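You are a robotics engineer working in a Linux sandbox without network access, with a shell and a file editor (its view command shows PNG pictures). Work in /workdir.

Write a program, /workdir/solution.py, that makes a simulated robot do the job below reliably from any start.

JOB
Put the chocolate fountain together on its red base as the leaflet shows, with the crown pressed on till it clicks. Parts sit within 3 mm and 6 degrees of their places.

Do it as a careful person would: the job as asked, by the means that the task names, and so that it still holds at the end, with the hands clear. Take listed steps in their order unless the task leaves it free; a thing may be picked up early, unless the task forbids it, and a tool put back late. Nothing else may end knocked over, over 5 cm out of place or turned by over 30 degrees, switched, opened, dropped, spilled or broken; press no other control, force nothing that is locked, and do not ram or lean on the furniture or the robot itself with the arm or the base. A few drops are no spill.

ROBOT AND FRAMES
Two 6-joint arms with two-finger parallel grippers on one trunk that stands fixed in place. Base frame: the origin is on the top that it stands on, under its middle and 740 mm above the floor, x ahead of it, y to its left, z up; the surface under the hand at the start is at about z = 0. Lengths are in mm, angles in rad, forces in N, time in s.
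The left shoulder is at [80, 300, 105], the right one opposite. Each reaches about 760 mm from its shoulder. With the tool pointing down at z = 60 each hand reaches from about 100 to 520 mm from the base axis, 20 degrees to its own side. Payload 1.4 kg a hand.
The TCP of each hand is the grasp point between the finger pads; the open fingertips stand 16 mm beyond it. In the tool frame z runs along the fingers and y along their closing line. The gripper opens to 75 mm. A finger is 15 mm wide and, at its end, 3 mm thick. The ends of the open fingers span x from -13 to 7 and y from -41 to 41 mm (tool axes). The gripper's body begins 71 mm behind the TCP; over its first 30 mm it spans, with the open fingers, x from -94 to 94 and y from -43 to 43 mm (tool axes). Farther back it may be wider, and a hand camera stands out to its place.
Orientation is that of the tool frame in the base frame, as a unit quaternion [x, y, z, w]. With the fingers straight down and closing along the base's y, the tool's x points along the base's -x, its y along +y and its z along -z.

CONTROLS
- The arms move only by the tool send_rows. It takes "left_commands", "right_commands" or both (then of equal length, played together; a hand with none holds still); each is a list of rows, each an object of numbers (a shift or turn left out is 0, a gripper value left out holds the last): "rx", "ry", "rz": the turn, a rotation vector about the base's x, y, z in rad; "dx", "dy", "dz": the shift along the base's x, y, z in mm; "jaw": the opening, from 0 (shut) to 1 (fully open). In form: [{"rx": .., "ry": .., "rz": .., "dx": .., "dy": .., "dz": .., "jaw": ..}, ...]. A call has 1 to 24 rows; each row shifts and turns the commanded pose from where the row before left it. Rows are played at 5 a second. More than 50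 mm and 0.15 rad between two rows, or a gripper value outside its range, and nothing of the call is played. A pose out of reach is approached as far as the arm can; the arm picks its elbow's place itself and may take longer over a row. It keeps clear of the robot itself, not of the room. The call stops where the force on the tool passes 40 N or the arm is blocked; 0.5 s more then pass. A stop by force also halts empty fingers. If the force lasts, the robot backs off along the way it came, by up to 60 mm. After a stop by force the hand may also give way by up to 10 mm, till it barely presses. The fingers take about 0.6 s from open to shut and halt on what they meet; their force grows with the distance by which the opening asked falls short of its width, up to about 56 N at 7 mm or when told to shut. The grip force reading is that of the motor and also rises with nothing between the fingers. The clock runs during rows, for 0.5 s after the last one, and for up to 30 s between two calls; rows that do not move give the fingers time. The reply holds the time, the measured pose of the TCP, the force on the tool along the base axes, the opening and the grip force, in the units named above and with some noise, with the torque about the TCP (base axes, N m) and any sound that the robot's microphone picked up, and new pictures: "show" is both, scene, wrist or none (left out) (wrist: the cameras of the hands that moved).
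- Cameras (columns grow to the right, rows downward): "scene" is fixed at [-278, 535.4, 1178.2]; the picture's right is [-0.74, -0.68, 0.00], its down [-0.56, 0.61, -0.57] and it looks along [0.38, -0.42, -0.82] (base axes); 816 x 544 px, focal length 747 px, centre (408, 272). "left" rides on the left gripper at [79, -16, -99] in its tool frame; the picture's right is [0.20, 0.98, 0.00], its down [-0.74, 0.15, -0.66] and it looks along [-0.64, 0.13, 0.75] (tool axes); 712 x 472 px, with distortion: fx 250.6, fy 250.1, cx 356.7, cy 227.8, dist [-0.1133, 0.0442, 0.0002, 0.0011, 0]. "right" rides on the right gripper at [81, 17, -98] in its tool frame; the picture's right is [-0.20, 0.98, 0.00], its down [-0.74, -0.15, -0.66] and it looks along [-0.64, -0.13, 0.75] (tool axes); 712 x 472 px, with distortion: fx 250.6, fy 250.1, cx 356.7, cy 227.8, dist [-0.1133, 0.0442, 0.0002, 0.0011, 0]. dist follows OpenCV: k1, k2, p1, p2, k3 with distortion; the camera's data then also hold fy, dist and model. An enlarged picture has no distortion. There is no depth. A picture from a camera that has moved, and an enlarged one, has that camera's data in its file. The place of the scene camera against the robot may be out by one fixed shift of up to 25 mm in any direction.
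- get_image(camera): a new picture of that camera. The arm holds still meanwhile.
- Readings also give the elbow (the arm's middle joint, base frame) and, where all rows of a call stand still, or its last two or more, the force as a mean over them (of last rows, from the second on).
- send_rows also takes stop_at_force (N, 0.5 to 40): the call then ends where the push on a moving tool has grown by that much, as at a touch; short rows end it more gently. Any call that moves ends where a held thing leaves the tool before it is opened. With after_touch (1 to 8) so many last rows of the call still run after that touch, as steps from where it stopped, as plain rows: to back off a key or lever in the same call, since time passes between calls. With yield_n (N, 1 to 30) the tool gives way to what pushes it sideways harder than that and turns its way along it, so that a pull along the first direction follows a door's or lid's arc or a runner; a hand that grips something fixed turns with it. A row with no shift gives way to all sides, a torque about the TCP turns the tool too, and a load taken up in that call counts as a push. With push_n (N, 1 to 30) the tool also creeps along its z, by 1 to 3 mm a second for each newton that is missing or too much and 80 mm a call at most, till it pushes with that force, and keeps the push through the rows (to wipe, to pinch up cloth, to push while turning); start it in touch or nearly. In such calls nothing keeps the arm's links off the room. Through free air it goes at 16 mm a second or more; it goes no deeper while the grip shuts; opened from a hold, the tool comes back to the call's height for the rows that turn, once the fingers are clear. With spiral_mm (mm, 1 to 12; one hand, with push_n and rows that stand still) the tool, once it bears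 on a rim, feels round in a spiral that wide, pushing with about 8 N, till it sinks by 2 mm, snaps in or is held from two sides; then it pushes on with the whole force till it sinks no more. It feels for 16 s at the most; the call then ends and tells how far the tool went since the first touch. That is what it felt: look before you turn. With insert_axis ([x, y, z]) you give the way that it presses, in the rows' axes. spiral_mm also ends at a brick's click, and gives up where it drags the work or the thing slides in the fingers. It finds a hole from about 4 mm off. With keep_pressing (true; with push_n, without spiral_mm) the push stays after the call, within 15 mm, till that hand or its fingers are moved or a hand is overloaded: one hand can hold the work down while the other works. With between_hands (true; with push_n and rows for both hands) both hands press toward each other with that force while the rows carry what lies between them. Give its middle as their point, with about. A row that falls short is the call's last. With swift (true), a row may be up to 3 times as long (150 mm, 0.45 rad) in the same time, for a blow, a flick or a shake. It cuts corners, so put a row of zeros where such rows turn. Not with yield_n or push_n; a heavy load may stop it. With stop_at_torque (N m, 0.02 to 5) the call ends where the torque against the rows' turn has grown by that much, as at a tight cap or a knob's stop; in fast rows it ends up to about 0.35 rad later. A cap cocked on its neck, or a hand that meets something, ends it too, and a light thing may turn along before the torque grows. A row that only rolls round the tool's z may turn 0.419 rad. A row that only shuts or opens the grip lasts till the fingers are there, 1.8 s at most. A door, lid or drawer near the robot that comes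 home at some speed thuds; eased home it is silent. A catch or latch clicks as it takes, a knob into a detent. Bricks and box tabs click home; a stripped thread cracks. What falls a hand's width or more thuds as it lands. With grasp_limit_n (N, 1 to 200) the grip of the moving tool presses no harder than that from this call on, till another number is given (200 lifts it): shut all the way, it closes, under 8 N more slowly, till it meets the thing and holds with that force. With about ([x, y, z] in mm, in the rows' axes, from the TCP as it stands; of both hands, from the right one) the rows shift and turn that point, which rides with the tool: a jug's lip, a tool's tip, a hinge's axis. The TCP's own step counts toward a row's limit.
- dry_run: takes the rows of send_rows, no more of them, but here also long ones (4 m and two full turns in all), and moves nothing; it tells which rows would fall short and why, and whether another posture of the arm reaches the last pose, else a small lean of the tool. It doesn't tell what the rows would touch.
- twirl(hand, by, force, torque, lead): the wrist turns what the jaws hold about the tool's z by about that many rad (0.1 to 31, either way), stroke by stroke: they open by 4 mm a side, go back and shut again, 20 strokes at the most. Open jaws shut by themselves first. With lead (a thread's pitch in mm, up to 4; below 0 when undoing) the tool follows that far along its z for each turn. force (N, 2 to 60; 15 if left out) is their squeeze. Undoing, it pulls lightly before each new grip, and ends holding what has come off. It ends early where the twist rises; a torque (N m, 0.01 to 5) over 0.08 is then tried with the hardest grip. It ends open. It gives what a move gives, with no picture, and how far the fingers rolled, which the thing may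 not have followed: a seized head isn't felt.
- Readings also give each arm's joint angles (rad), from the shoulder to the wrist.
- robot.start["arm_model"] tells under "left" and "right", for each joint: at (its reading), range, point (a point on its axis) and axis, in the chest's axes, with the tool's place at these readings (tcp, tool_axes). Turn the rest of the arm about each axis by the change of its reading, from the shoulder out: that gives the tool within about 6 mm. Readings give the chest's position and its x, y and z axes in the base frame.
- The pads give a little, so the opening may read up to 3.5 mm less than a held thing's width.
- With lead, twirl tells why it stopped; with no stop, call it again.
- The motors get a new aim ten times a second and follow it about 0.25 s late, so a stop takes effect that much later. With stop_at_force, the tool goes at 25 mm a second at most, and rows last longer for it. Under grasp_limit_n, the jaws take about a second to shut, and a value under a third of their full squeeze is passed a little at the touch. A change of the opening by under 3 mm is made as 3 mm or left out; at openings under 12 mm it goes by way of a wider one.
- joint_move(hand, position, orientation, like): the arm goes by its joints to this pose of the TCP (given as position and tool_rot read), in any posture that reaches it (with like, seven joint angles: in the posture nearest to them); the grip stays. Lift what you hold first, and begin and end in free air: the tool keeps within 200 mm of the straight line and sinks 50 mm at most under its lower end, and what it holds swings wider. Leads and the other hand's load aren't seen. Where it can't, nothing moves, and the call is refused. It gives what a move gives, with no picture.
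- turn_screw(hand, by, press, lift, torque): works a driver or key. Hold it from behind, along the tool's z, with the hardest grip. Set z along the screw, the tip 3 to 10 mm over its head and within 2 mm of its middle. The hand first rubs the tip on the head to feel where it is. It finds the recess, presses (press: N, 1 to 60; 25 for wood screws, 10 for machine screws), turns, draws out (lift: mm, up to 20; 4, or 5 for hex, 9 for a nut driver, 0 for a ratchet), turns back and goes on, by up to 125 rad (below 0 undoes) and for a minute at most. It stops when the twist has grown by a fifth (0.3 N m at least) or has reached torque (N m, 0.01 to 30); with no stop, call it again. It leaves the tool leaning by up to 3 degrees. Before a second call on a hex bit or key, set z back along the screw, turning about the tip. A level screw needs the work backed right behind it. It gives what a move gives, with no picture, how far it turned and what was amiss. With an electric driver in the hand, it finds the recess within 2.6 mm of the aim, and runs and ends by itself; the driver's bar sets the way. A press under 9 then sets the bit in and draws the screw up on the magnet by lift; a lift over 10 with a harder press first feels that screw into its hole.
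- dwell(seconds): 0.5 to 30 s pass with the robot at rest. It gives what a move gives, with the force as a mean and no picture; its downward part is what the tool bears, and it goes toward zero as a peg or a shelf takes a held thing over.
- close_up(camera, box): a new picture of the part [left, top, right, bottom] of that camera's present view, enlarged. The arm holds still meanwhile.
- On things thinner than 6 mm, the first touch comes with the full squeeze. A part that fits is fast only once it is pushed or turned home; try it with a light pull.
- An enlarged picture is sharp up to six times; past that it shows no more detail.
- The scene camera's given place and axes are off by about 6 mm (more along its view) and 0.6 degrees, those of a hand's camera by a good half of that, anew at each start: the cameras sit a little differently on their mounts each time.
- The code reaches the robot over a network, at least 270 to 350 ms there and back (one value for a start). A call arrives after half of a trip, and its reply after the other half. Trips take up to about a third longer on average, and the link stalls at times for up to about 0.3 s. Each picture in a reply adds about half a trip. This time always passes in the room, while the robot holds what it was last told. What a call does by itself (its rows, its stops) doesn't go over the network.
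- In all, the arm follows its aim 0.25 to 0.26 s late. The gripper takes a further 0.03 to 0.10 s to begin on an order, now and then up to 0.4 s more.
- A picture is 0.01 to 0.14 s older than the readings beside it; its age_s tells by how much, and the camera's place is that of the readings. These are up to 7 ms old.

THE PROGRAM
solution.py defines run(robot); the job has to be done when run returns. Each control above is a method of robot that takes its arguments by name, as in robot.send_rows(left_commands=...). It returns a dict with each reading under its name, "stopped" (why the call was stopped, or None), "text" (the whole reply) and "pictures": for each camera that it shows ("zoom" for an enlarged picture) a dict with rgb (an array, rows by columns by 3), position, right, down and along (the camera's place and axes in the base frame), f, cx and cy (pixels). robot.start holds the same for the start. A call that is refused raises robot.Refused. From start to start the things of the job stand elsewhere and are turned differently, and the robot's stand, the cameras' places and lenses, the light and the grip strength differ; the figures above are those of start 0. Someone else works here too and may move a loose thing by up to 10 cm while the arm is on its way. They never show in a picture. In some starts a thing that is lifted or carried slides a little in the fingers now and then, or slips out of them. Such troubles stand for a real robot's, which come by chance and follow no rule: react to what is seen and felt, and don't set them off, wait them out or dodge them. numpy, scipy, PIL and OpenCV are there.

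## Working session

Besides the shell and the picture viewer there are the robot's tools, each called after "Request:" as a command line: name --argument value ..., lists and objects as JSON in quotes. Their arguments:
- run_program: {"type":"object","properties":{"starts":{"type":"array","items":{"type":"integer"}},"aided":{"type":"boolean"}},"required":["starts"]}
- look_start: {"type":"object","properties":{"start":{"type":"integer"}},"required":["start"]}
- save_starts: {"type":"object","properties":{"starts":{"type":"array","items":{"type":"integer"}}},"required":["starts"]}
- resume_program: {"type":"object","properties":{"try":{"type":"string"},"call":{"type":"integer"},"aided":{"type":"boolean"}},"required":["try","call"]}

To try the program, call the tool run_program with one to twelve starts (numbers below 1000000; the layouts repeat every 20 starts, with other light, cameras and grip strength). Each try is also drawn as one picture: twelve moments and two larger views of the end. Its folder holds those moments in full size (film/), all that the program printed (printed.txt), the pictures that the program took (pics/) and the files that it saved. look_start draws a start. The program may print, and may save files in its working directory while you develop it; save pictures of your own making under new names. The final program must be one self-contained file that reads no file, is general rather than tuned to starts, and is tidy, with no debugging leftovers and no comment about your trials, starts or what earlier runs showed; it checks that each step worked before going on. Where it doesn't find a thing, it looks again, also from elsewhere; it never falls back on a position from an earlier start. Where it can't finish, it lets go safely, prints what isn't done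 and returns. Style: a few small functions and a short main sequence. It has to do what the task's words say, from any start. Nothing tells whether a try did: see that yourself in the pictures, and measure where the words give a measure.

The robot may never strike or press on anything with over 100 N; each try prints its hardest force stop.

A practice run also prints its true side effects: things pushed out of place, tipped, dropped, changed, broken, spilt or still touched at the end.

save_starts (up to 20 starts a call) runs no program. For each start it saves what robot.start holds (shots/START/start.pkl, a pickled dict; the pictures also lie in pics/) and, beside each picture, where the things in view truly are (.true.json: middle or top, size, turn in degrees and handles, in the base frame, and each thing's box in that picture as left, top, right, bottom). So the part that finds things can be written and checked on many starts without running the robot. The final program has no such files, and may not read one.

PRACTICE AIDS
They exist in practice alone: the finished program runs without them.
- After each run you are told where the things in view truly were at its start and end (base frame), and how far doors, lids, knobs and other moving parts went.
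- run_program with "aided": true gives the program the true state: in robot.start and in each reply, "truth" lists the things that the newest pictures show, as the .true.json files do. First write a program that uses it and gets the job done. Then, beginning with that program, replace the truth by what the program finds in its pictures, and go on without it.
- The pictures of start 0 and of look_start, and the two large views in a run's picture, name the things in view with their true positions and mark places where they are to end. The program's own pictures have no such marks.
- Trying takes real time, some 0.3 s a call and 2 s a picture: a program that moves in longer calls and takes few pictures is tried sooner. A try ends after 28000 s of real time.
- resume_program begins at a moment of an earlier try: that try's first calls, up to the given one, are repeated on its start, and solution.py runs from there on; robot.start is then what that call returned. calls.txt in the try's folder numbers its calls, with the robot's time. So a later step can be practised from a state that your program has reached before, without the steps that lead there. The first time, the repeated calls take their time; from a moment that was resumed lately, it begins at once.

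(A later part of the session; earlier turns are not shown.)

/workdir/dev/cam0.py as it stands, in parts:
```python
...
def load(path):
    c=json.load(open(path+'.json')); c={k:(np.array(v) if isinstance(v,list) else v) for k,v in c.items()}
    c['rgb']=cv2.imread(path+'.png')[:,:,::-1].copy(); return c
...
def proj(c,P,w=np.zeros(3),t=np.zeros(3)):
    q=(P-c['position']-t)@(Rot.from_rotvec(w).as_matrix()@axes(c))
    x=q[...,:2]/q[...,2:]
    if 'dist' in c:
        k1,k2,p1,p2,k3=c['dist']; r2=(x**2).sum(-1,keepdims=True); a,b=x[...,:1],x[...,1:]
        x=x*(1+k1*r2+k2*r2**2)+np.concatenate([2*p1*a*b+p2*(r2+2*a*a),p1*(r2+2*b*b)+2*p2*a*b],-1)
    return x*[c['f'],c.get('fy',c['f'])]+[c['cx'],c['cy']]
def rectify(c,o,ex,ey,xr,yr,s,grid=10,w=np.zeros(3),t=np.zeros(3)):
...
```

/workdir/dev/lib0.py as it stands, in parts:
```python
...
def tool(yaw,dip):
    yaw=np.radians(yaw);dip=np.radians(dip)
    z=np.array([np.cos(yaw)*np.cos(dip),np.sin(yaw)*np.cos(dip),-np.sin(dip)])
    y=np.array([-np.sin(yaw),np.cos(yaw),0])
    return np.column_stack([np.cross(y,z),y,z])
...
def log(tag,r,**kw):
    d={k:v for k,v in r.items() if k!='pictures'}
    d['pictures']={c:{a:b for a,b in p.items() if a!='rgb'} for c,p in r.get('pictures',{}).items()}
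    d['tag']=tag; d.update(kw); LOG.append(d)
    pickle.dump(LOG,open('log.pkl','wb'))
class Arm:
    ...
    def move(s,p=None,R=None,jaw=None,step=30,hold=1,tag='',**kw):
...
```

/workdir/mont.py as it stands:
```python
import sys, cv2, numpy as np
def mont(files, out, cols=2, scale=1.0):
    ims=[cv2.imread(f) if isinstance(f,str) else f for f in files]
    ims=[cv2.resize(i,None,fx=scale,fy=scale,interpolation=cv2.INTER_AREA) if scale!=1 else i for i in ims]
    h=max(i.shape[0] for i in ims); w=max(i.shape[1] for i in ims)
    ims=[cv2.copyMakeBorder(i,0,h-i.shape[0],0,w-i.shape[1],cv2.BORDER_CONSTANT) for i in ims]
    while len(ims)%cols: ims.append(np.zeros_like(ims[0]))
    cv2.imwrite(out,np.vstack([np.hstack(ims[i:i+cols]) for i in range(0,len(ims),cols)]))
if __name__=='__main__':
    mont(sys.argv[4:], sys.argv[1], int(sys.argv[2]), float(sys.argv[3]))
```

View /tmp/a.png

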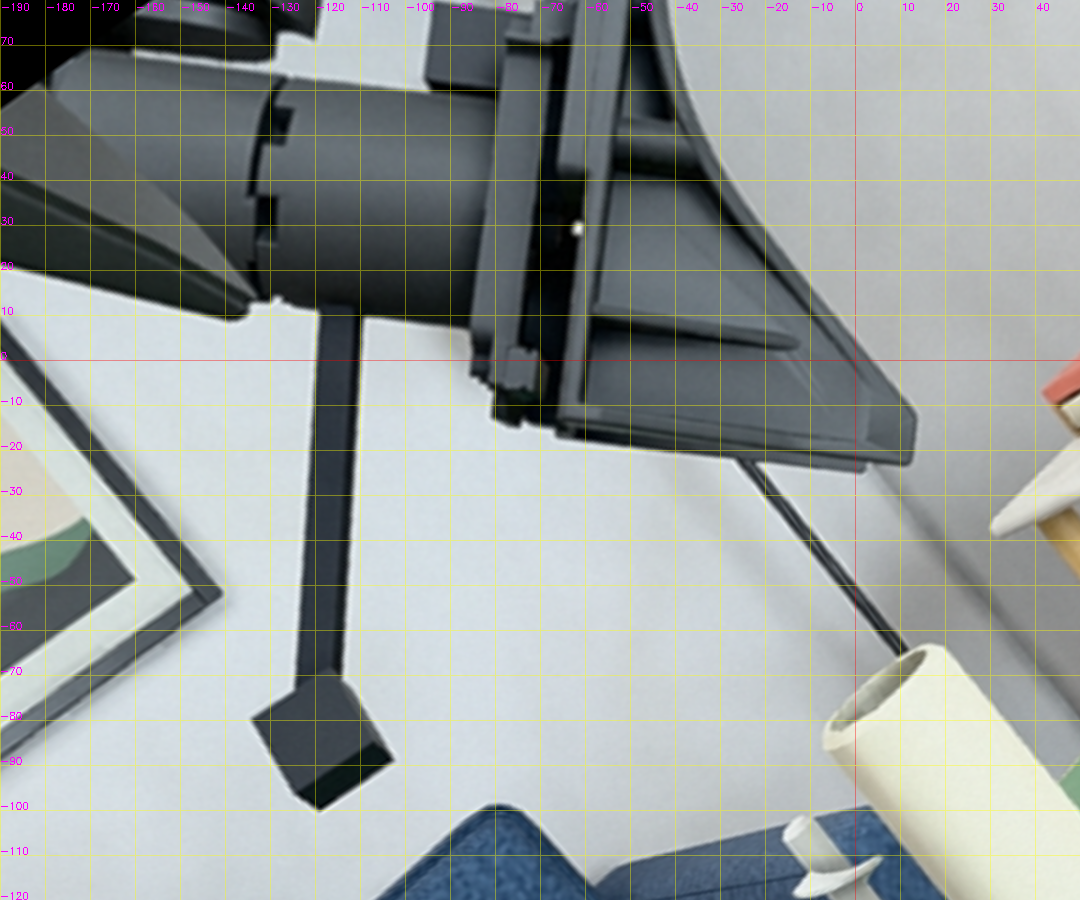

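```bash
cd /workdir/dev; python3 - <<'EOF'
from cam0 import *
import sys; sys.path.insert(0,'..')
from mont import mont
ims=[]
for i in range(20):
    s=pickle.load(open(f'../shots/{i}/start.pkl','rb'))
    for h in ('left','right'):
        c=s['pictures'][h]; p=np.array(s[h+'_position']);R=Rot.from_quat(s[h+'_tool_rot']).as_matrix()
        if i<5: print(i,h,R.T@(c['position']-p),R.T@c['along'],R.T@c['right'],c['cx'],c['cy'],c['f'])
        if h=='right' and i in (2,5,7,8,13,17):
            im=cv2.resize(c['rgb'][150:400,170:570,::-1],None,fx=1.5,fy=1.5,interpolation=cv2.INTER_CUBIC)
            im=(255*(im/255.)**0.6).astype(np.uint8)
            for sy in (-1,1):
                for x,y,z in ((7,37.5,16),(-4,37.5,16),(7,37.5,0),(7,37.5,-30),(7,37.5,-60),(-19,37.5,2),(-40,37.5,-20),(-57,37.5,-36),(-91,37.5,-48),(7,41,16),(7,60,-60)):
                    u=(proj(c,p+R@[x,sy*y,z])-[170,150])*1.5
                    cv2.circle(im,tuple(u.round().astype(int)),2,(0,0,255),-1)
            ims.append(im)
mont(ims,'/tmp/a.png',2)
EOF
```

```text
0 left [ 80.54 -15.84 -98.92] [-0.64  0.13  0.75] [0.2  0.98 0.  ] 356.7 227.8 250.6
0 right [ 81.7   17.46 -97.52] [-0.64 -0.13  0.75] [-0.2   0.98  0.  ] 356.7 227.8 250.6
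1 left [ 78.12 -15.47 -98.65] [-0.64  0.13  0.75] [0.21 0.98 0.  ] 356.7 227.8 250.6
1 right [ 78.68  16.8  -98.83] [-0.64 -0.13  0.75] [-0.2   0.98 -0.  ] 356.7 227.8 250.6
2 left [ 78.85 -17.45 -98.96] [-0.64  0.13  0.75] [ 0.2   0.98 -0.  ] 356.7 227.8 250.6
2 right [ 78.83  15.66 -98.92] [-0.64 -0.13  0.75] [-0.2   0.98 -0.  ] 356.7 227.8 250.6
3 left [ 77.41 -16.83 -98.92] [-0.64  0.13  0.75] [0.2  0.98 0.  ] 356.7 227.8 250.6
3 right [ 77.97  15.71 -99.03] [-0.64 -0.13  0.75] [-0.2   0.98 -0.  ] 356.7 227.8 250.6
4 left [ 77.62 -15.57 -98.69] [-0.64  0.13  0.75] [0.2  0.98 0.  ] 356.7 227.8 250.6
4 right [ 78.14  17.   -99.  ] [-0.64 -0.13  0.75] [-0.2   0.98  0.  ] 356.7 227.8 250.6
```

View /tmp/a.png

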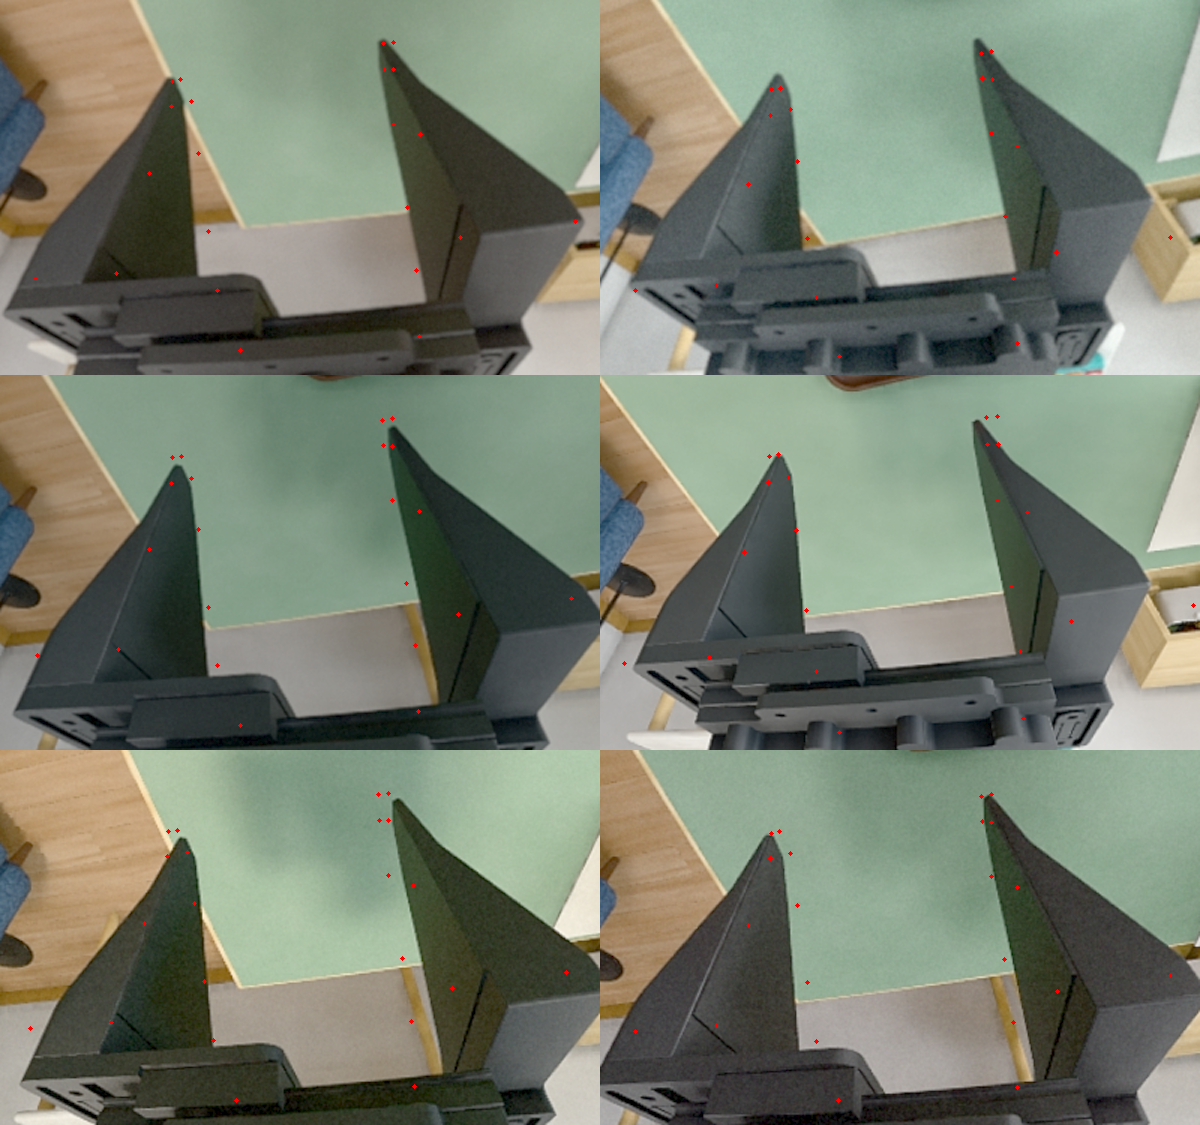

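```bash
cd /workdir/dev; python3 - <<'EOF'
from cam0 import *
from scipy.optimize import least_squares
import sys; sys.path.insert(0,'..')
from mont import mont
P='../runs/002_start8/pics/'; Q='../runs/005_start8/pics/'
obs=[(P+'006_zoom',(290,100,108),(390,84)),(P+'007_zoom',(362,496,39),(169,80)),(P+'008_zoom',(375,-63,195),(354,73)),(P+'008_zoom',(375,-140,170),(520,195)),(P+'009_zoom',(258,-100,39),(401,166)),(Q+'015_zoom',(375,-288,35),(442,189)),(Q+'016_zoom',(248,489,35),(94,394))]
C=[load(o[0]) for o in obs]
f=lambda x: np.r_[np.concatenate([(proj(c,np.array(o[1],float),x[:3],x[3:])-o[2])*747/c['f']/0.4 for c,o in zip(C,obs)]),x[:3]/0.01,x[3:]/15]
s=least_squares(f,np.zeros(6)); print(np.degrees(s.x[:3]),s.x[3:],s.fun)
w,t=s.x[:3],s.x[3:]; np.save('scene8.npy',s.x)
def rect(path,o,xr,yr,sc,grid):
    c=load(path); o=np.array(o,float); d=o-c['position']-t; ex=np.array([d[1],-d[0],0]); ex/=np.linalg.norm(ex)
    return rectify(c,o,ex,np.array([0,0,1.]),xr,yr,sc,grid,w,t)
mont([rect(P+'006_zoom',(290,100,0),(-80,80),(-20,120),5,10),rect(P+'008_zoom',(375,-63,5),(-30,110),(-20,200),3.5,10)],'/tmp/a.png',2)
EOF
```

```text
[0.1  0.36 0.32] [ 6.09 -2.74 -8.56] [ 0.26  0.29  0.84  0.27 -0.12  1.1   0.25 -0.66 -0.34 -0.21  0.14 -0.31 -1.   -0.46  0.18  0.62  0.56  0.41 -0.18 -0.57]
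```

View /tmp/a.png

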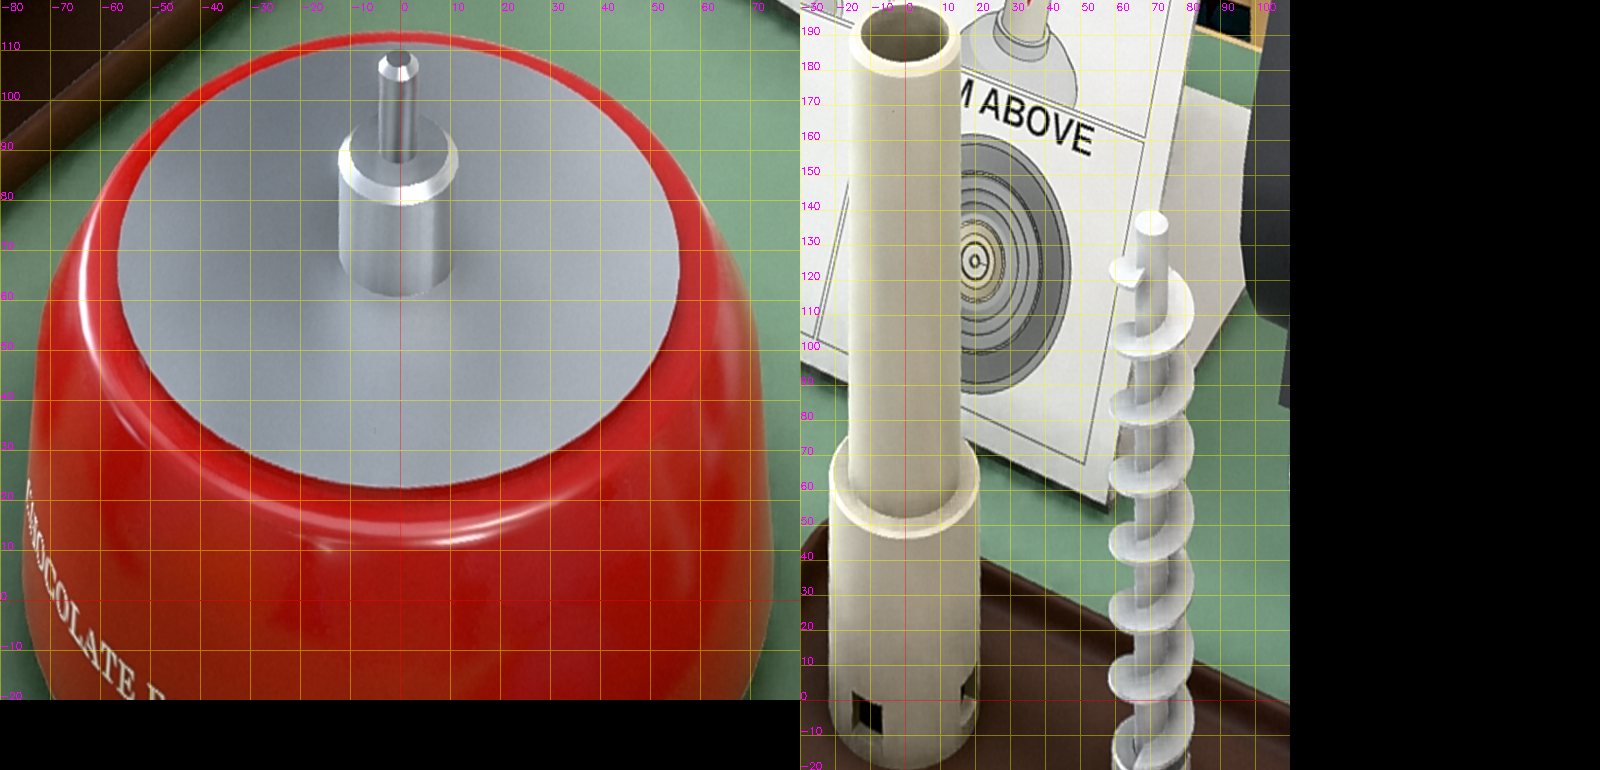

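```bash
cd /workdir; cat > solution.py <<'EOF'
import sys; sys.path.insert(0,'/workdir/dev')
from lib0 import *
from cam0 import proj
def run(robot):
    R=Arm(robot,'right'); L=Arm(robot,'left')
    T={}
    for t in robot.start['truth']:
        if 'size' in t: T.setdefault(t['name'].split()[0]+t['name'].split()[-1],[]).append(np.array(t['centre']))
    print(T)
    def zoom(A,P,h):
        c=A.last['pictures'][A.h]; u=proj(c,np.array(P,float)); v=np.clip(u[1],h,471-h)
        r=robot.close_up(camera=A.h,box=[int(b) for b in (u[0]-1.5*h,v-h,u[0]+1.5*h,v+h)]); log('z',r)
    def view(A,P,yaw,dip,back,up,h):
        P=np.array(P,float); d=np.array([np.cos(np.radians(yaw)),np.sin(np.radians(yaw)),0])
        A.move(P-back*d+[0,0,up],tool(yaw,dip),show='wrist',hold=2); zoom(A,P,h)
    for A,y in ((R,-330),(L,330)):
        A.move([330,y,280],tool(0,55))
    for A,y,yaw in ((R,-400,-20),(L,400,20)):
        A.move([380,y,300],tool(yaw,20))
        for j in (1,0.5,0.1,1):
            A.move(jaw=j,hold=4,show='wrist')
            r=robot.close_up(camera=A.h,box=[200,130,530,350]); log('z',r)
    R.move([330,-330,280],tool(0,55))
    view(R,T['largetier'][0],20,60,0,130,90)
    view(R,T['largetier'][0],45,45,0,70,90)
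    R.move(R.cp+[0,0,60])
    view(R,T['middletier'][0],45,45,10,70,90)
    view(R,T['middletier'][0],55,40,30,45,90)
    R.move(R.cp+[0,0,60])
    view(R,T['redsleeve'][0],0,45,10,90,60)
    view(R,T['redsleeve'][1],-15,40,20,45,60)
    R.move(R.cp+[-20,0,100])
    view(R,T['whiteauger'][0],25,30,70,20,130)
    view(R,T['creamtower'][0],35,25,70,15,130)
    view(R,T['creamtower'][0]+[0,0,70],35,25,70,70,80)
    view(R,T['redbase'][0]+[0,0,30],60,35,120,70,90)
    R.move([300,-250,280],tool(10,45))
    L.move([330,330,280],tool(0,55))
    view(L,T['steelbasin'][0],5,60,0,130,120)
    view(L,T['steelbasin'][0],5,45,10,80,120)
    L.move(L.cp+[0,0,40])
    view(L,T['smalltier'][0],25,45,10,100,70)
    view(L,T['smalltier'][0],15,40,10,70,70)
    L.move(L.cp+[0,0,40])
    view(L,T['creamcrown'][0],55,45,10,70,60)
    view(L,T['creamcrown'][0],65,40,30,30,60)
    L.move(L.cp+[0,0,150])
    L.move([300,300,220],tool(0,45))
    view(L,T['redbase'][0]+[0,0,30],-40,45,30,60,110)
    view(L,T['redbase'][0]+[0,0,30],-40,35,30,35,60)
    L.move(L.cp+[0,0,100])
EOF
```

```text
(no output)
```

Request:
run_program --starts '[8]' --aided true

```text
start 8: the program ran to its end; ended at 106 s after 67 calls; force stops 0; side effects: none; picture: runs/006_start8/film.png
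truly, at the start (base frame, mm): red fountain base middle [290.0, 100.0, 54.0], turned -90.0 degrees; steel fountain basin middle [318.0, 333.0, 24.0], turned -176.0 degrees; white spiral auger middle [375.0, -140.0, 88.0], turned 180.0 degrees; cream fountain tower middle [375.0, -63.0, 100.0], turned -180.0 degrees; large steel tier middle [260.0, -253.0, 22.0], turned -180.0 degrees; red spacer sleeve middle [375.0, -215.0, 20.0], turned -180.0 degrees; middle steel tier middle [258.0, -100.0, 22.0], turned -180.0 degrees; red spacer sleeve middle [375.0, -288.0, 20.0], turned 180.0 degrees; small steel tier middle [362.0, 496.0, 22.0], turned -176.0 degrees; cream fountain crown middle [248.0, 489.0, 20.0], turned -176.0 degrees; brown basin tray middle [314.0, 393.0, 7.0], turned -176.0 degrees; brown tower tray middle [300.0, -175.0, 12.0], turned -180.0 degrees; fountain leaflet middle [563.0, 124.0, 133.0], turned -91.0 degrees
truly, at the end (base frame, mm): red fountain base middle [290.0, 100.0, 54.0], turned -90.0 degrees; steel fountain basin middle [318.0, 333.0, 24.0], turned -176.0 degrees; white spiral auger middle [375.0, -140.0, 88.0], turned 180.0 degrees; cream fountain tower middle [375.0, -63.0, 100.0], turned -180.0 degrees; large steel tier middle [260.0, -253.0, 22.0], turned -180.0 degrees; red spacer sleeve middle [375.0, -215.0, 20.0], turned -180.0 degrees; middle steel tier middle [258.0, -100.0, 22.0], turned -180.0 degrees; red spacer sleeve middle [375.0, -288.0, 20.0], turned 180.0 degrees; small steel tier middle [362.0, 496.0, 22.0], turned -176.0 degrees; cream fountain crown middle [248.0, 489.0, 20.0], turned -176.0 degrees; brown tower tray middle [300.0, -175.0, 12.0], turned -180.0 degrees; fountain leaflet middle [563.0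, 124.0, 133.0], turned -91.0 degrees; brown basin tray middle [314.0, 393.0, 7.0], turned -176.0 degrees
md [ 355.68 -282.82   65.  ] err [-2.48  1.02 -2.4 ] rot [-0.24  0.72  0.77] F [2.6 0.9 0.8] open 75.0 None
 right t 56.7 cmd [ 335.68 -282.82  165.  ] err [ 1.62  0.42 -0.7 ] rot [-0.05 -0.59  0.81] F [-0.1 -1.4 -2.8] open 75.0 None
 right t 59.5 cmd [ 311.56 -169.58  108.  ] err [-1.76 -1.82  0.2 ] rot [-0.12  0.5  -0.74] F [ 0.2 -0.7  2.6] open 75.0 None
 right t 62.0 cmd [ 317.66 -103.15  115.  ] err [-2.16 -2.85 -3.9 ] rot [-0.32  0.81 -0.7 ] F [-1.9 -1.4 -1.5] open 75.0 None
 right t 64.8 cmd [ 317.66 -103.15  240.  ] err [0.44 0.35 1.4 ] rot [ 0.59 -0.37 -0.63] F [-1.6 -0.8 -3.8] open 75.0 None
 right t 67.8 cmd [230.    -3.92 154.  ] err [-1.4  -1.48 -1.1 ] rot [-0.51  0.16 -0.59] F [-0.6 -0.8  0.1] open 75.0 None
 right t 71.6 cmd [ 300. -250.  280.] err [2.4 0.7 0.7] rot [ 0.19 -0.55 -0.75] F [1.1 1.6 1.1] open 75.0 None
 left t 74.2 cmd [330. 330. 280.] err [2.3 0.  1.3] rot [ 0.16 -0.75  0.65] F [-2.8 -0.2 -3.1] open 74.6 None
 left t 76.4 cmd [318. 333. 154.] err [-2.3 -1.5 -0.8] rot [-0.52  0.65 -0.51] F [2.5 0.9 1.9] open 74.6 None
 left t 78.8 cmd [308.04 332.13 104.  ] err [-2.34 -0.63 -0.6 ] rot [ 0.1   0.66 -0.23] F [1.7 0.3 2. ] open 74.6 None
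 left t 80.9 cmd [308.04 332.13 144.  ] err [ 2.36 -0.93 -0.1 ] rot [ 0.25 -0.68 -0.44] F [-2.5 -0.6 -2.6] open 74.6 None
 left t 83.3 cmd [352.94 491.77 122.  ] err [-3.34 -0.77 -2.5 ] rot [-0.62  0.67  0.56] F [-1.9 -2.  -1. ] open 74.6 None
 left t 85.5 cmd [352.34 493.41  92.  ] err [-2.84 -0.51 -0.2 ] rot [-0.57  0.52  0.75] F [-0.8  0.   1.9] open 74.6 None
 left t 87.6 cmd [352.34 493.41 132.  ] err [1.76 1.29 1.  ] rot [ 0.15 -0.27  0.53] F [-0.1  0.4 -2.5] open 74.6 None
 left t 90.4 cmd [242.26 480.81  90.  ] err [ 2.14 -0.31  2.  ] rot [ 0.39 -0.48 -0.55] F [ 0.5  2.2 -0.1] open 74.6 None
 left t 92.7 cmd [235.32 461.81  50.  ] err [-1.92 -2.11 -0.9 ] rot [-0.56  0.63 -1.  ] F [1.9 1.2 0.8] open 74.6 None
 left t 95.4 cmd [235.32 461.81 200.  ] err [0.98 2.49 1.8 ] rot [ 0.4  -0.93  0.09] F [-1.4 -0.1 -2.5] open 74.6 None
 left t 98.8 cmd [300. 300. 220.] err [0.8 1.4 1.1] rot [-0.46 -0.03  0.8 ] F [-1.4  0.4 -2.4] open 74.6 None
 left t 101.4 cmd [267.02 119.28 144.  ] err [-1.32 -0.58 -0.2 ] rot [0.36 0.73 0.71] F [0.7 0.1 2.7] open 74.6 None
 left t 103.7 cmd [267.02 119.28 119.  ] err [-1.82 -0.98 -2.  ] rot [-0.01  0.95 -0.12] F [ 1.8 -1.4  1.7] open 74.6 None
 left t 106.1 cmd [267.02 119.28 219.  ] err [ 1.18 -1.58  1.5 ] rot [-0.91 -0.31  0.21] F [-1.9  0.6 -2.8] open 74.6 None
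```

```bash
cd /workdir; P=runs/006_start8/pics; ls $P/*zoom.png | xargs -n1 basename | tr '\n' ' '; python3 - <<'EOF'
import glob,cv2
from mont import mont
f=sorted(glob.glob('runs/006_start8/pics/*zoom.png'))[8:]
mont([cv2.imread(x)[::-1,::-1].copy() for x in f],'/tmp/a.png',4,0.6)
EOF
```

```text
006_zoom.png 008_zoom.png 011_zoom.png 013_zoom.png 017_zoom.png 019_zoom.png 022_zoom.png 025_zoom.png 029_zoom.png 031_zoom.png 035_zoom.png 037_zoom.png 041_zoom.png 044_zoom.png 048_zoom.png 050_zoom.png 053_zoom.png 055_zoom.png 060_zoom.png 063_zoom.png 067_zoom.png 069_zoom.png 073_zoom.png 075_zoom.png 080_zoom.png 082_zoom.png 
```

View /tmp/a.png

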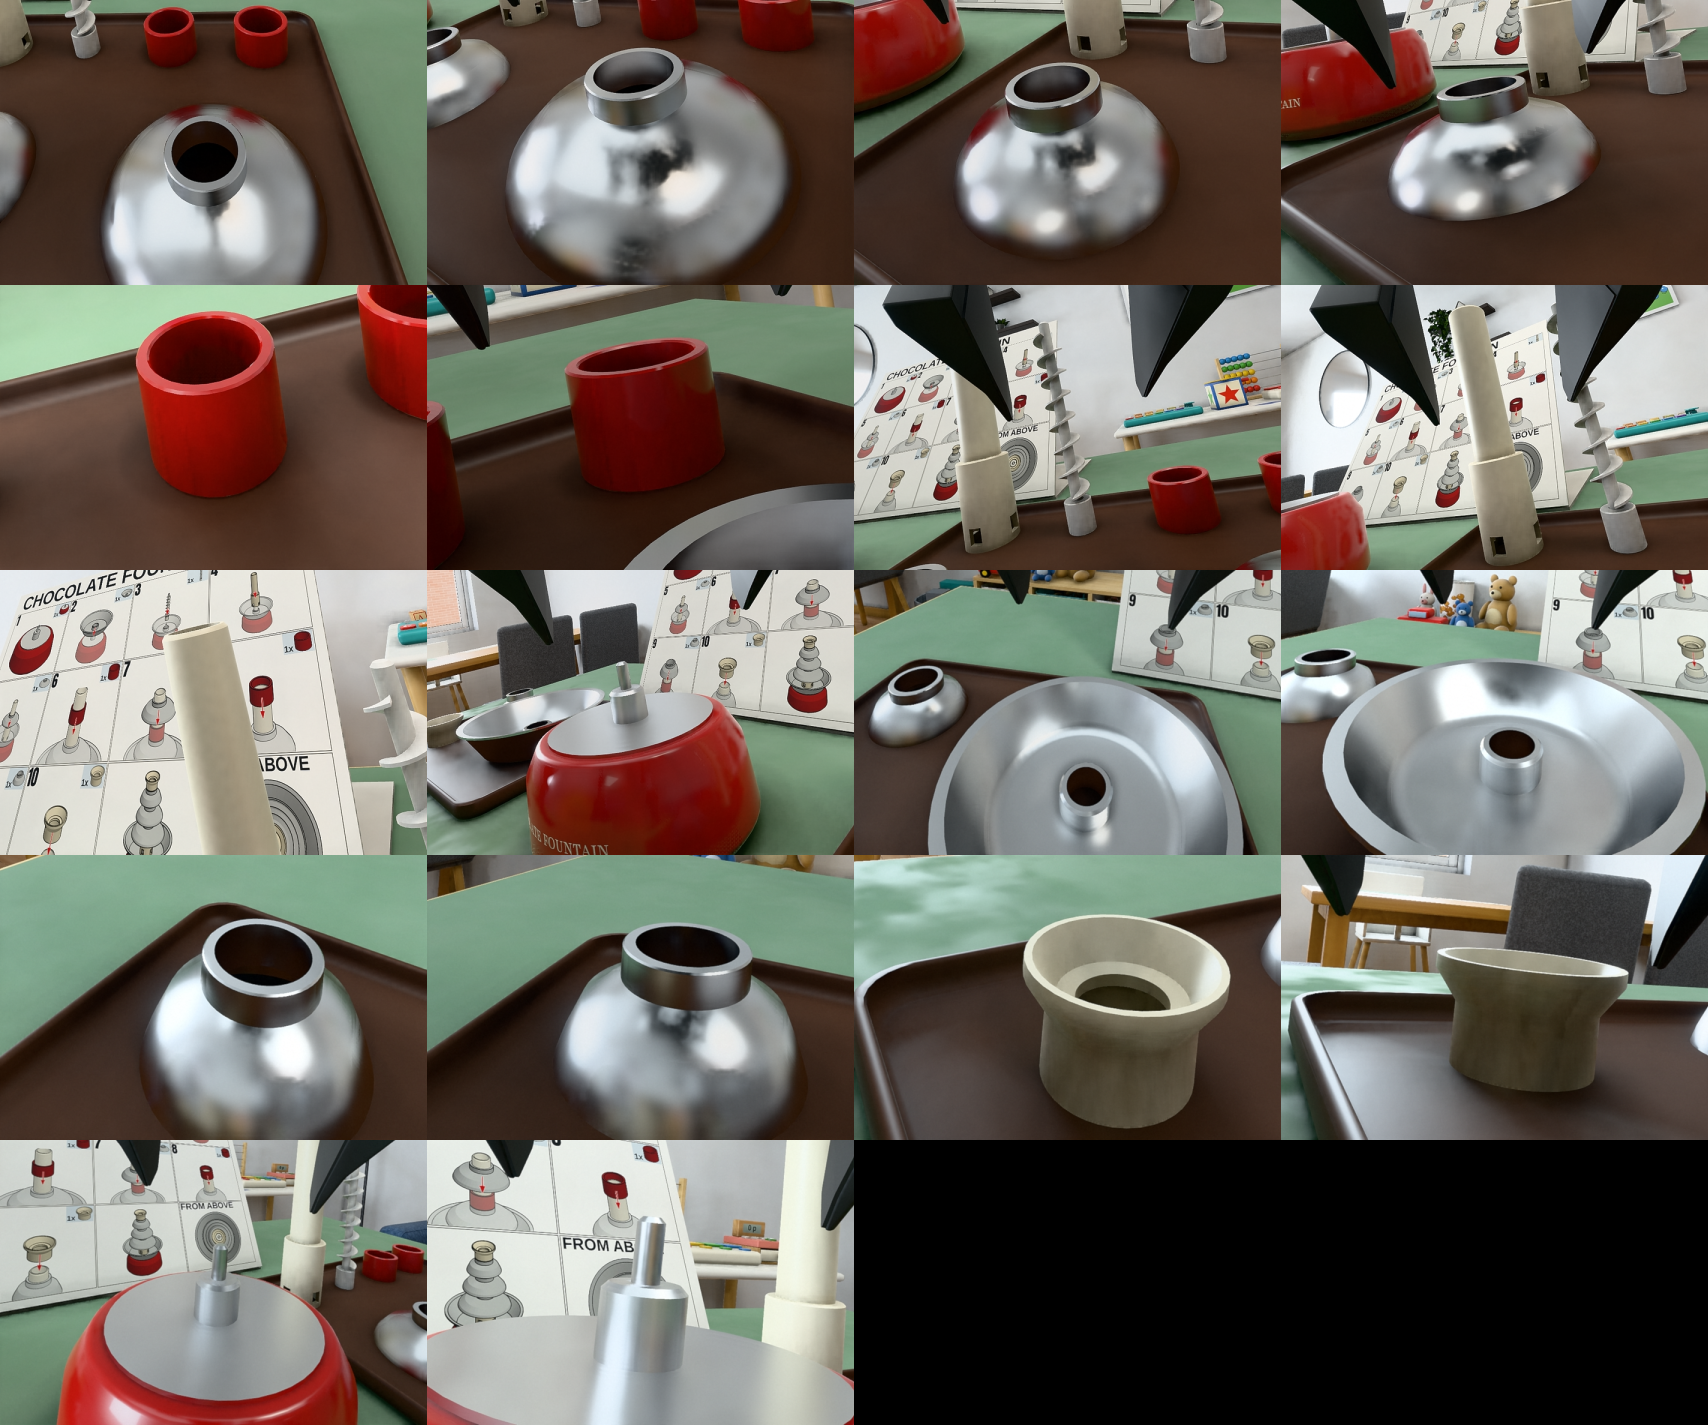

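```bash
cd /workdir/dev; cat > vis.py <<'EOF'
import numpy as np, cv2
from scipy.spatial.transform import Rotation as Rot

def unit(v):
    return v / np.maximum(np.linalg.norm(v, axis=-1, keepdims=True), 1e-9)

def frame(R=None, p=(0, 0, 0)):
    T = np.eye(4)
    if R is not None: T[:3, :3] = R
    T[:3, 3] = p
    return T

def inv(T):
    return frame(T[:3, :3].T, -T[:3, :3].T @ T[:3, 3])

def apply(T, P):
    return P @ T[:3, :3].T + T[:3, 3]

def turn(w):
    return Rot.from_rotvec(w).as_matrix()

def nudged(T, d):
    return frame(turn(d[3:]) @ T[:3, :3], T[:3, 3] + d[:3])

class View:
    def __init__(self, pic):
        self.rgb = pic["rgb"]
        self.img = cv2.GaussianBlur(np.sqrt(pic["rgb"].astype(np.float32) + 12) * 22, (0, 0), 0.8)
        self.f = np.array([pic["f"], pic.get("fy", pic["f"])])
        self.c = np.array([pic["cx"], pic["cy"]])
        self.dist = np.array(pic.get("dist", np.zeros(5)))
        self.size = np.array(pic["rgb"].shape[1::-1])
        axes = np.column_stack([pic["right"], pic["down"], pic["along"]])
        self.given = frame(Rot.from_matrix(axes).as_matrix(), pic["position"])
    def project(self, P):
        x = P[..., :2] / np.maximum(P[..., 2:], 1.0)
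        k1, k2, p1, p2, _ = self.dist
        a, b = x[..., :1], x[..., 1:]
        r2 = np.minimum(a * a + b * b, 4)
        x = x * (1 + k1 * r2 + k2 * r2 * r2) + np.concatenate([2 * p1 * a * b + p2 * (r2 + 2 * a * a), p1 * (r2 + 2 * b * b) + 2 * p2 * a * b], -1)
        return x * self.f + self.c
    def inside(self, uv, margin=3):
        return ((uv > margin) & (uv < self.size - 1 - margin)).all(-1)
    def sample(self, uv, img=None):
        m = uv.reshape(-1, 2).astype(np.float32)
        n = len(m); m = np.concatenate([m, np.zeros((-n % 512, 2), np.float32)]).reshape(-1, 512, 2)
        out = cv2.remap(self.img if img is None else img, m, None, cv2.INTER_LINEAR, borderMode=cv2.BORDER_REPLICATE)
        return out.reshape(m.shape[0] * 512, -1)[:n].reshape(*uv.shape[:-1], -1)

class Lathe:
    """profile: (r, z, crease weight), solid on the left when walking it (outer wall going up)."""
    def __init__(self, profile):
        a = np.array(profile, float)
        self.r, self.z, self.crease = a.T
        dr, dz = np.diff(self.r), np.diff(self.z)
        self.n = unit(np.column_stack([dz, -dr]))
        self.radius, self.height = self.r.max(), self.z.max()
    def outline(self, eye, step, index=False):
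        rho, phi0 = np.hypot(*eye[:2]), np.arctan2(eye[1], eye[0])
        P, D, W, I = [], [], [], []
        for i, (r, z) in enumerate(zip(self.r, self.z)):
            if r <= 0 or i in (0, len(self.r) - 1): continue
            n = int(np.clip(2 * np.pi * r / step, 12, 160))
            a = (np.arange(n) + 0.5) * 2 * np.pi / n
            s = [self.n[j, 0] * (rho * np.cos(a) - r) + self.n[j, 1] * (eye[2] - z) > 0 for j in (i - 1, i)]
            convex = self.n[i-1,0]*self.n[i,1]-self.n[i-1,1]*self.n[i,0] > 0
            w = np.where(s[0] != s[1], 1.0 * convex, self.crease[i] * s[0])
            a = a[w > 0] + phi0
            P.append(np.column_stack([r * np.cos(a), r * np.sin(a), z + 0 * a]))
            D.append(np.column_stack([-np.sin(a), np.cos(a), 0 * a])); W.append(w[w > 0])
            I.append(np.column_stack([i+0*a,0*a,a]))
        for j, (nr, nz) in enumerate(self.n):
            if abs(nr) < 0.05: continue
            c = (self.r[j] - nz * (eye[2] - self.z[j]) / nr) / rho
            dr, dz = self.r[j + 1] - self.r[j], self.z[j + 1] - self.z[j]
            n = int(round(np.hypot(dr, dz) / step))
            if abs(c) >= 1 or n == 0 or nr < 0: continue
            t = (np.arange(n) + 0.5) / n
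            for a in (phi0 + np.arccos(c), phi0 - np.arccos(c)):
                r = self.r[j] + dr * t
                P.append(np.column_stack([r * np.cos(a), r * np.sin(a), self.z[j] + dz * t]))
                D.append(np.tile(unit(np.array([dr * np.cos(a), dr * np.sin(a), dz])), (n, 1))); W.append(np.ones(n))
                I.append(np.column_stack([j+0*t,t,a+0*t]))
        if index: self.last_index=np.concatenate(I)
        return np.concatenate(P), np.concatenate(D), np.concatenate(W)
    def hides(self, eye, P, gap=1.5):
        """Which points lie behind this solid as seen from eye."""
        d = P - eye
        r0, z0, dr, dz = self.r[:-1], self.z[:-1], np.diff(self.r), np.diff(self.z)
        dz = np.where(np.abs(dz) < 1e-3, 1e-3, dz)
        k = dr / dz
        m, s = r0 + k * (eye[2] - z0), k * d[:, 2:]
        A = (d[:, :2] ** 2).sum(1)[:, None] - s * s
        B = (d[:, :2] @ eye[:2])[:, None] - m * s
        disc = B * B - A * (eye[:2] @ eye[:2] - m * m)
        root = np.sqrt(np.maximum(disc, 0))
        end = 1 - gap / np.linalg.norm(d, axis=1)[:, None]
        hit = np.zeros(len(P), bool)
        for t in ((-B - root) / A, (-B + root) / A):
            u = (eye[2] + t * d[:, 2:] - z0) / dz
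            hit |= ((disc > 0.002 * np.abs(A)) & (t > 0) & (t < end) & (u >= 0) & (u <= 1)).any(1)
        return hit

def edge_points(view, shape, T, others, px=7, index=False):
    """Visible outline samples of shape at pose T (camera frame): body points, body tangents, weights."""
    eye = inv(T)[:3, 3]
    step = px * np.linalg.norm(eye - [0, 0, shape.height / 2]) / view.f[0]
    P, D, W = shape.outline(eye, step, index) if index else shape.outline(eye, step)
    Pc = apply(T, P)
    ok = view.inside(view.project(Pc)) & (Pc[:, 2] > 15)
    ok[ok] = ~shape.hides(eye, P[ok])
    for other, To in others:
        Ti = inv(To)
        ok[ok] = ~other.hides(Ti[:3, 3], apply(Ti, Pc[ok]))
    if index: return P[ok], D[ok], W[ok], shape.last_index[ok]
    return P[ok], D[ok], W[ok]

def normals(view, Pc, Dc):
    uv = view.project(Pc)
    t = unit(view.project(Pc + 0.05 * Dc) - uv)
    return uv, np.stack([-t[..., 1], t[..., 0]], -1)

def find_edges(view, uv, n, reach):
    """Offset along n of the best colour step near each point, and its strength."""
    s = np.arange(-int(2 * reach) - 3, int(2 * reach) + 4) * 0.5
    t = np.stack([n[:, 1], -n[:, 0]], -1)
    prof = sum(view.sample((uv + k * t)[:, None] + s[None, :, None] * n[:, None]) for k in (-2, 0, 2)) / 3
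    g = np.linalg.norm(prof[:, 2:] - prof[:, :-2], axis=2)
    s = s[2:-2]
    mid, lo, hi = g[:, 1:-1], g[:, :-2], g[:, 2:]
    merit = np.where((mid >= lo) & (mid > hi), mid / (mid + 6) * np.exp(-0.5 * (s / reach) ** 2 * 2), 0)
    k = merit.argmax(1); i = np.arange(len(k))
    lo, mid, hi = lo[i, k], mid[i, k], hi[i, k]
    off = s[k] + 0.25 * (hi - lo) / np.maximum(2 * mid - lo - hi, 1e-6)
    return np.where(merit[i,k]>0, off, 0), np.where(merit[i, k] > 0, mid, 0)
EOF
cat > shapes0.py <<'EOF'
def tier(R):
    k=(R-20.5)
    return [(17,24,0),(17,16,0),(R-2,0,0),(R,0,1),(20.5+k*0.93,6,0),(20.5+k*0.76,12,0),(20.5+k*0.4,19,0),(20.5,24,.5),(20.5,33.3,.5),(19.8,34,.5),(17,34,1),(17,16,1),(18,16,0)][1:]
PROF={
'base':[(0,0,0),(70,0,1),(75,6,0),(74.5,20,0),(71.5,45,0),(65,64,0),(61,68,0),(56,69,0),(56,70,1),(12,70,.5),(12,88,.5),(10,90,.5),(4,90,.5),(4,106,.5),(2,108,.5),(0,108,0)],
'basin':[(12.5,0,0),(58,0,1),(79,35,0),(84,36,1),(84,38,1),(78,38,1),(57,4,0),(50,2,0),(16.5,2,0.3),(16.5,18,.5),(14.5,20,.5),(12.5,20,1),(12.5,0,0)],
'tower':[(17,0,0),(21.5,0,1),(21.5,65,.5),(20.5,66,.5),(16,66,.5),(16,188,.5),(14.5,190,.5),(12.7,190,1),(12.7,66,0)],
'sleeve':[(17,0,0),(20.5,0,1),(20.5,29.3,.5),(19.8,30,.5),(17,30,1),(17,0,0)],
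'crown':[(16.5,0,0),(20.5,0,1),(20.5,18,0),(27,27,.3),(27,30,1),(24.5,30,1),(17,20,.5),(12.5,20,1),(12.5,17,1),(16.5,17,0),(16.5,0,0)],
'auger':[(4.5,0,0),(8.5,0,1),(8.5,21,1),(4.5,21,0),(4.5,165,1),(0,165,0)],
'large':tier(58),'middle':tier(48),'small':tier(39)}
EOF
cat > util.py <<'EOF'
from vis import *
import cam0, pickle, json, glob, os, sys
sys.path.insert(0,'/workdir')
from mont import mont
np.set_printoptions(precision=2,suppress=True,linewidth=200)
def kind(n):
    for k in ('base','basin','auger','large','middle','small','sleeve','crown','tower'):
        if k in n and 'tray' not in n: return k
def truth(start):
    d=json.load(open(f'/workdir/shots/{start%20}/pics/000_scene.true.json'))
    return [(kind(t['name']),np.array([*t['centre'][:2],t['foot_top_z'][0]])) for t in d['things'] if kind(t['name'])]
def draw(view,items,scale=1,extra=()):
    im=cv2.resize(view.rgb[:,:,::-1],None,fx=scale,fy=scale,interpolation=cv2.INTER_CUBIC)
    for i,(sh,T) in enumerate(items):
        P,D,W=edge_points(view,sh,T,[o for j,o in enumerate(items) if j!=i]+list(extra),5)
        for u in view.project(apply(T,P)):
            cv2.circle(im,tuple((((u+0.5)*scale-0.5)*16).astype(int)),10,(255,255,0),-1,cv2.LINE_AA,4)
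    return im
EOF
python3 - <<'EOF'
from util import *
from shapes0 import PROF
S={k:Lathe(v) for k,v in PROF.items()}
x=np.load('scene8.npy'); ims=[]
for f in ['002_start8/pics/006_zoom','002_start8/pics/007_zoom','002_start8/pics/008_zoom','002_start8/pics/009_zoom','005_start8/pics/015_zoom','005_start8/pics/016_zoom']:
    v=View(cam0.load('../runs/'+f)); C=nudged(v.given,np.r_[x[3:],x[:3]])
    ims.append(draw(v,[(S[k],inv(C)@frame(None,p)) for k,p in truth(8)]))
mont(ims[:2]+ims[3:4]+ims[5:],'/tmp/a.png',2)
EOF
```

```text
(no output)
```

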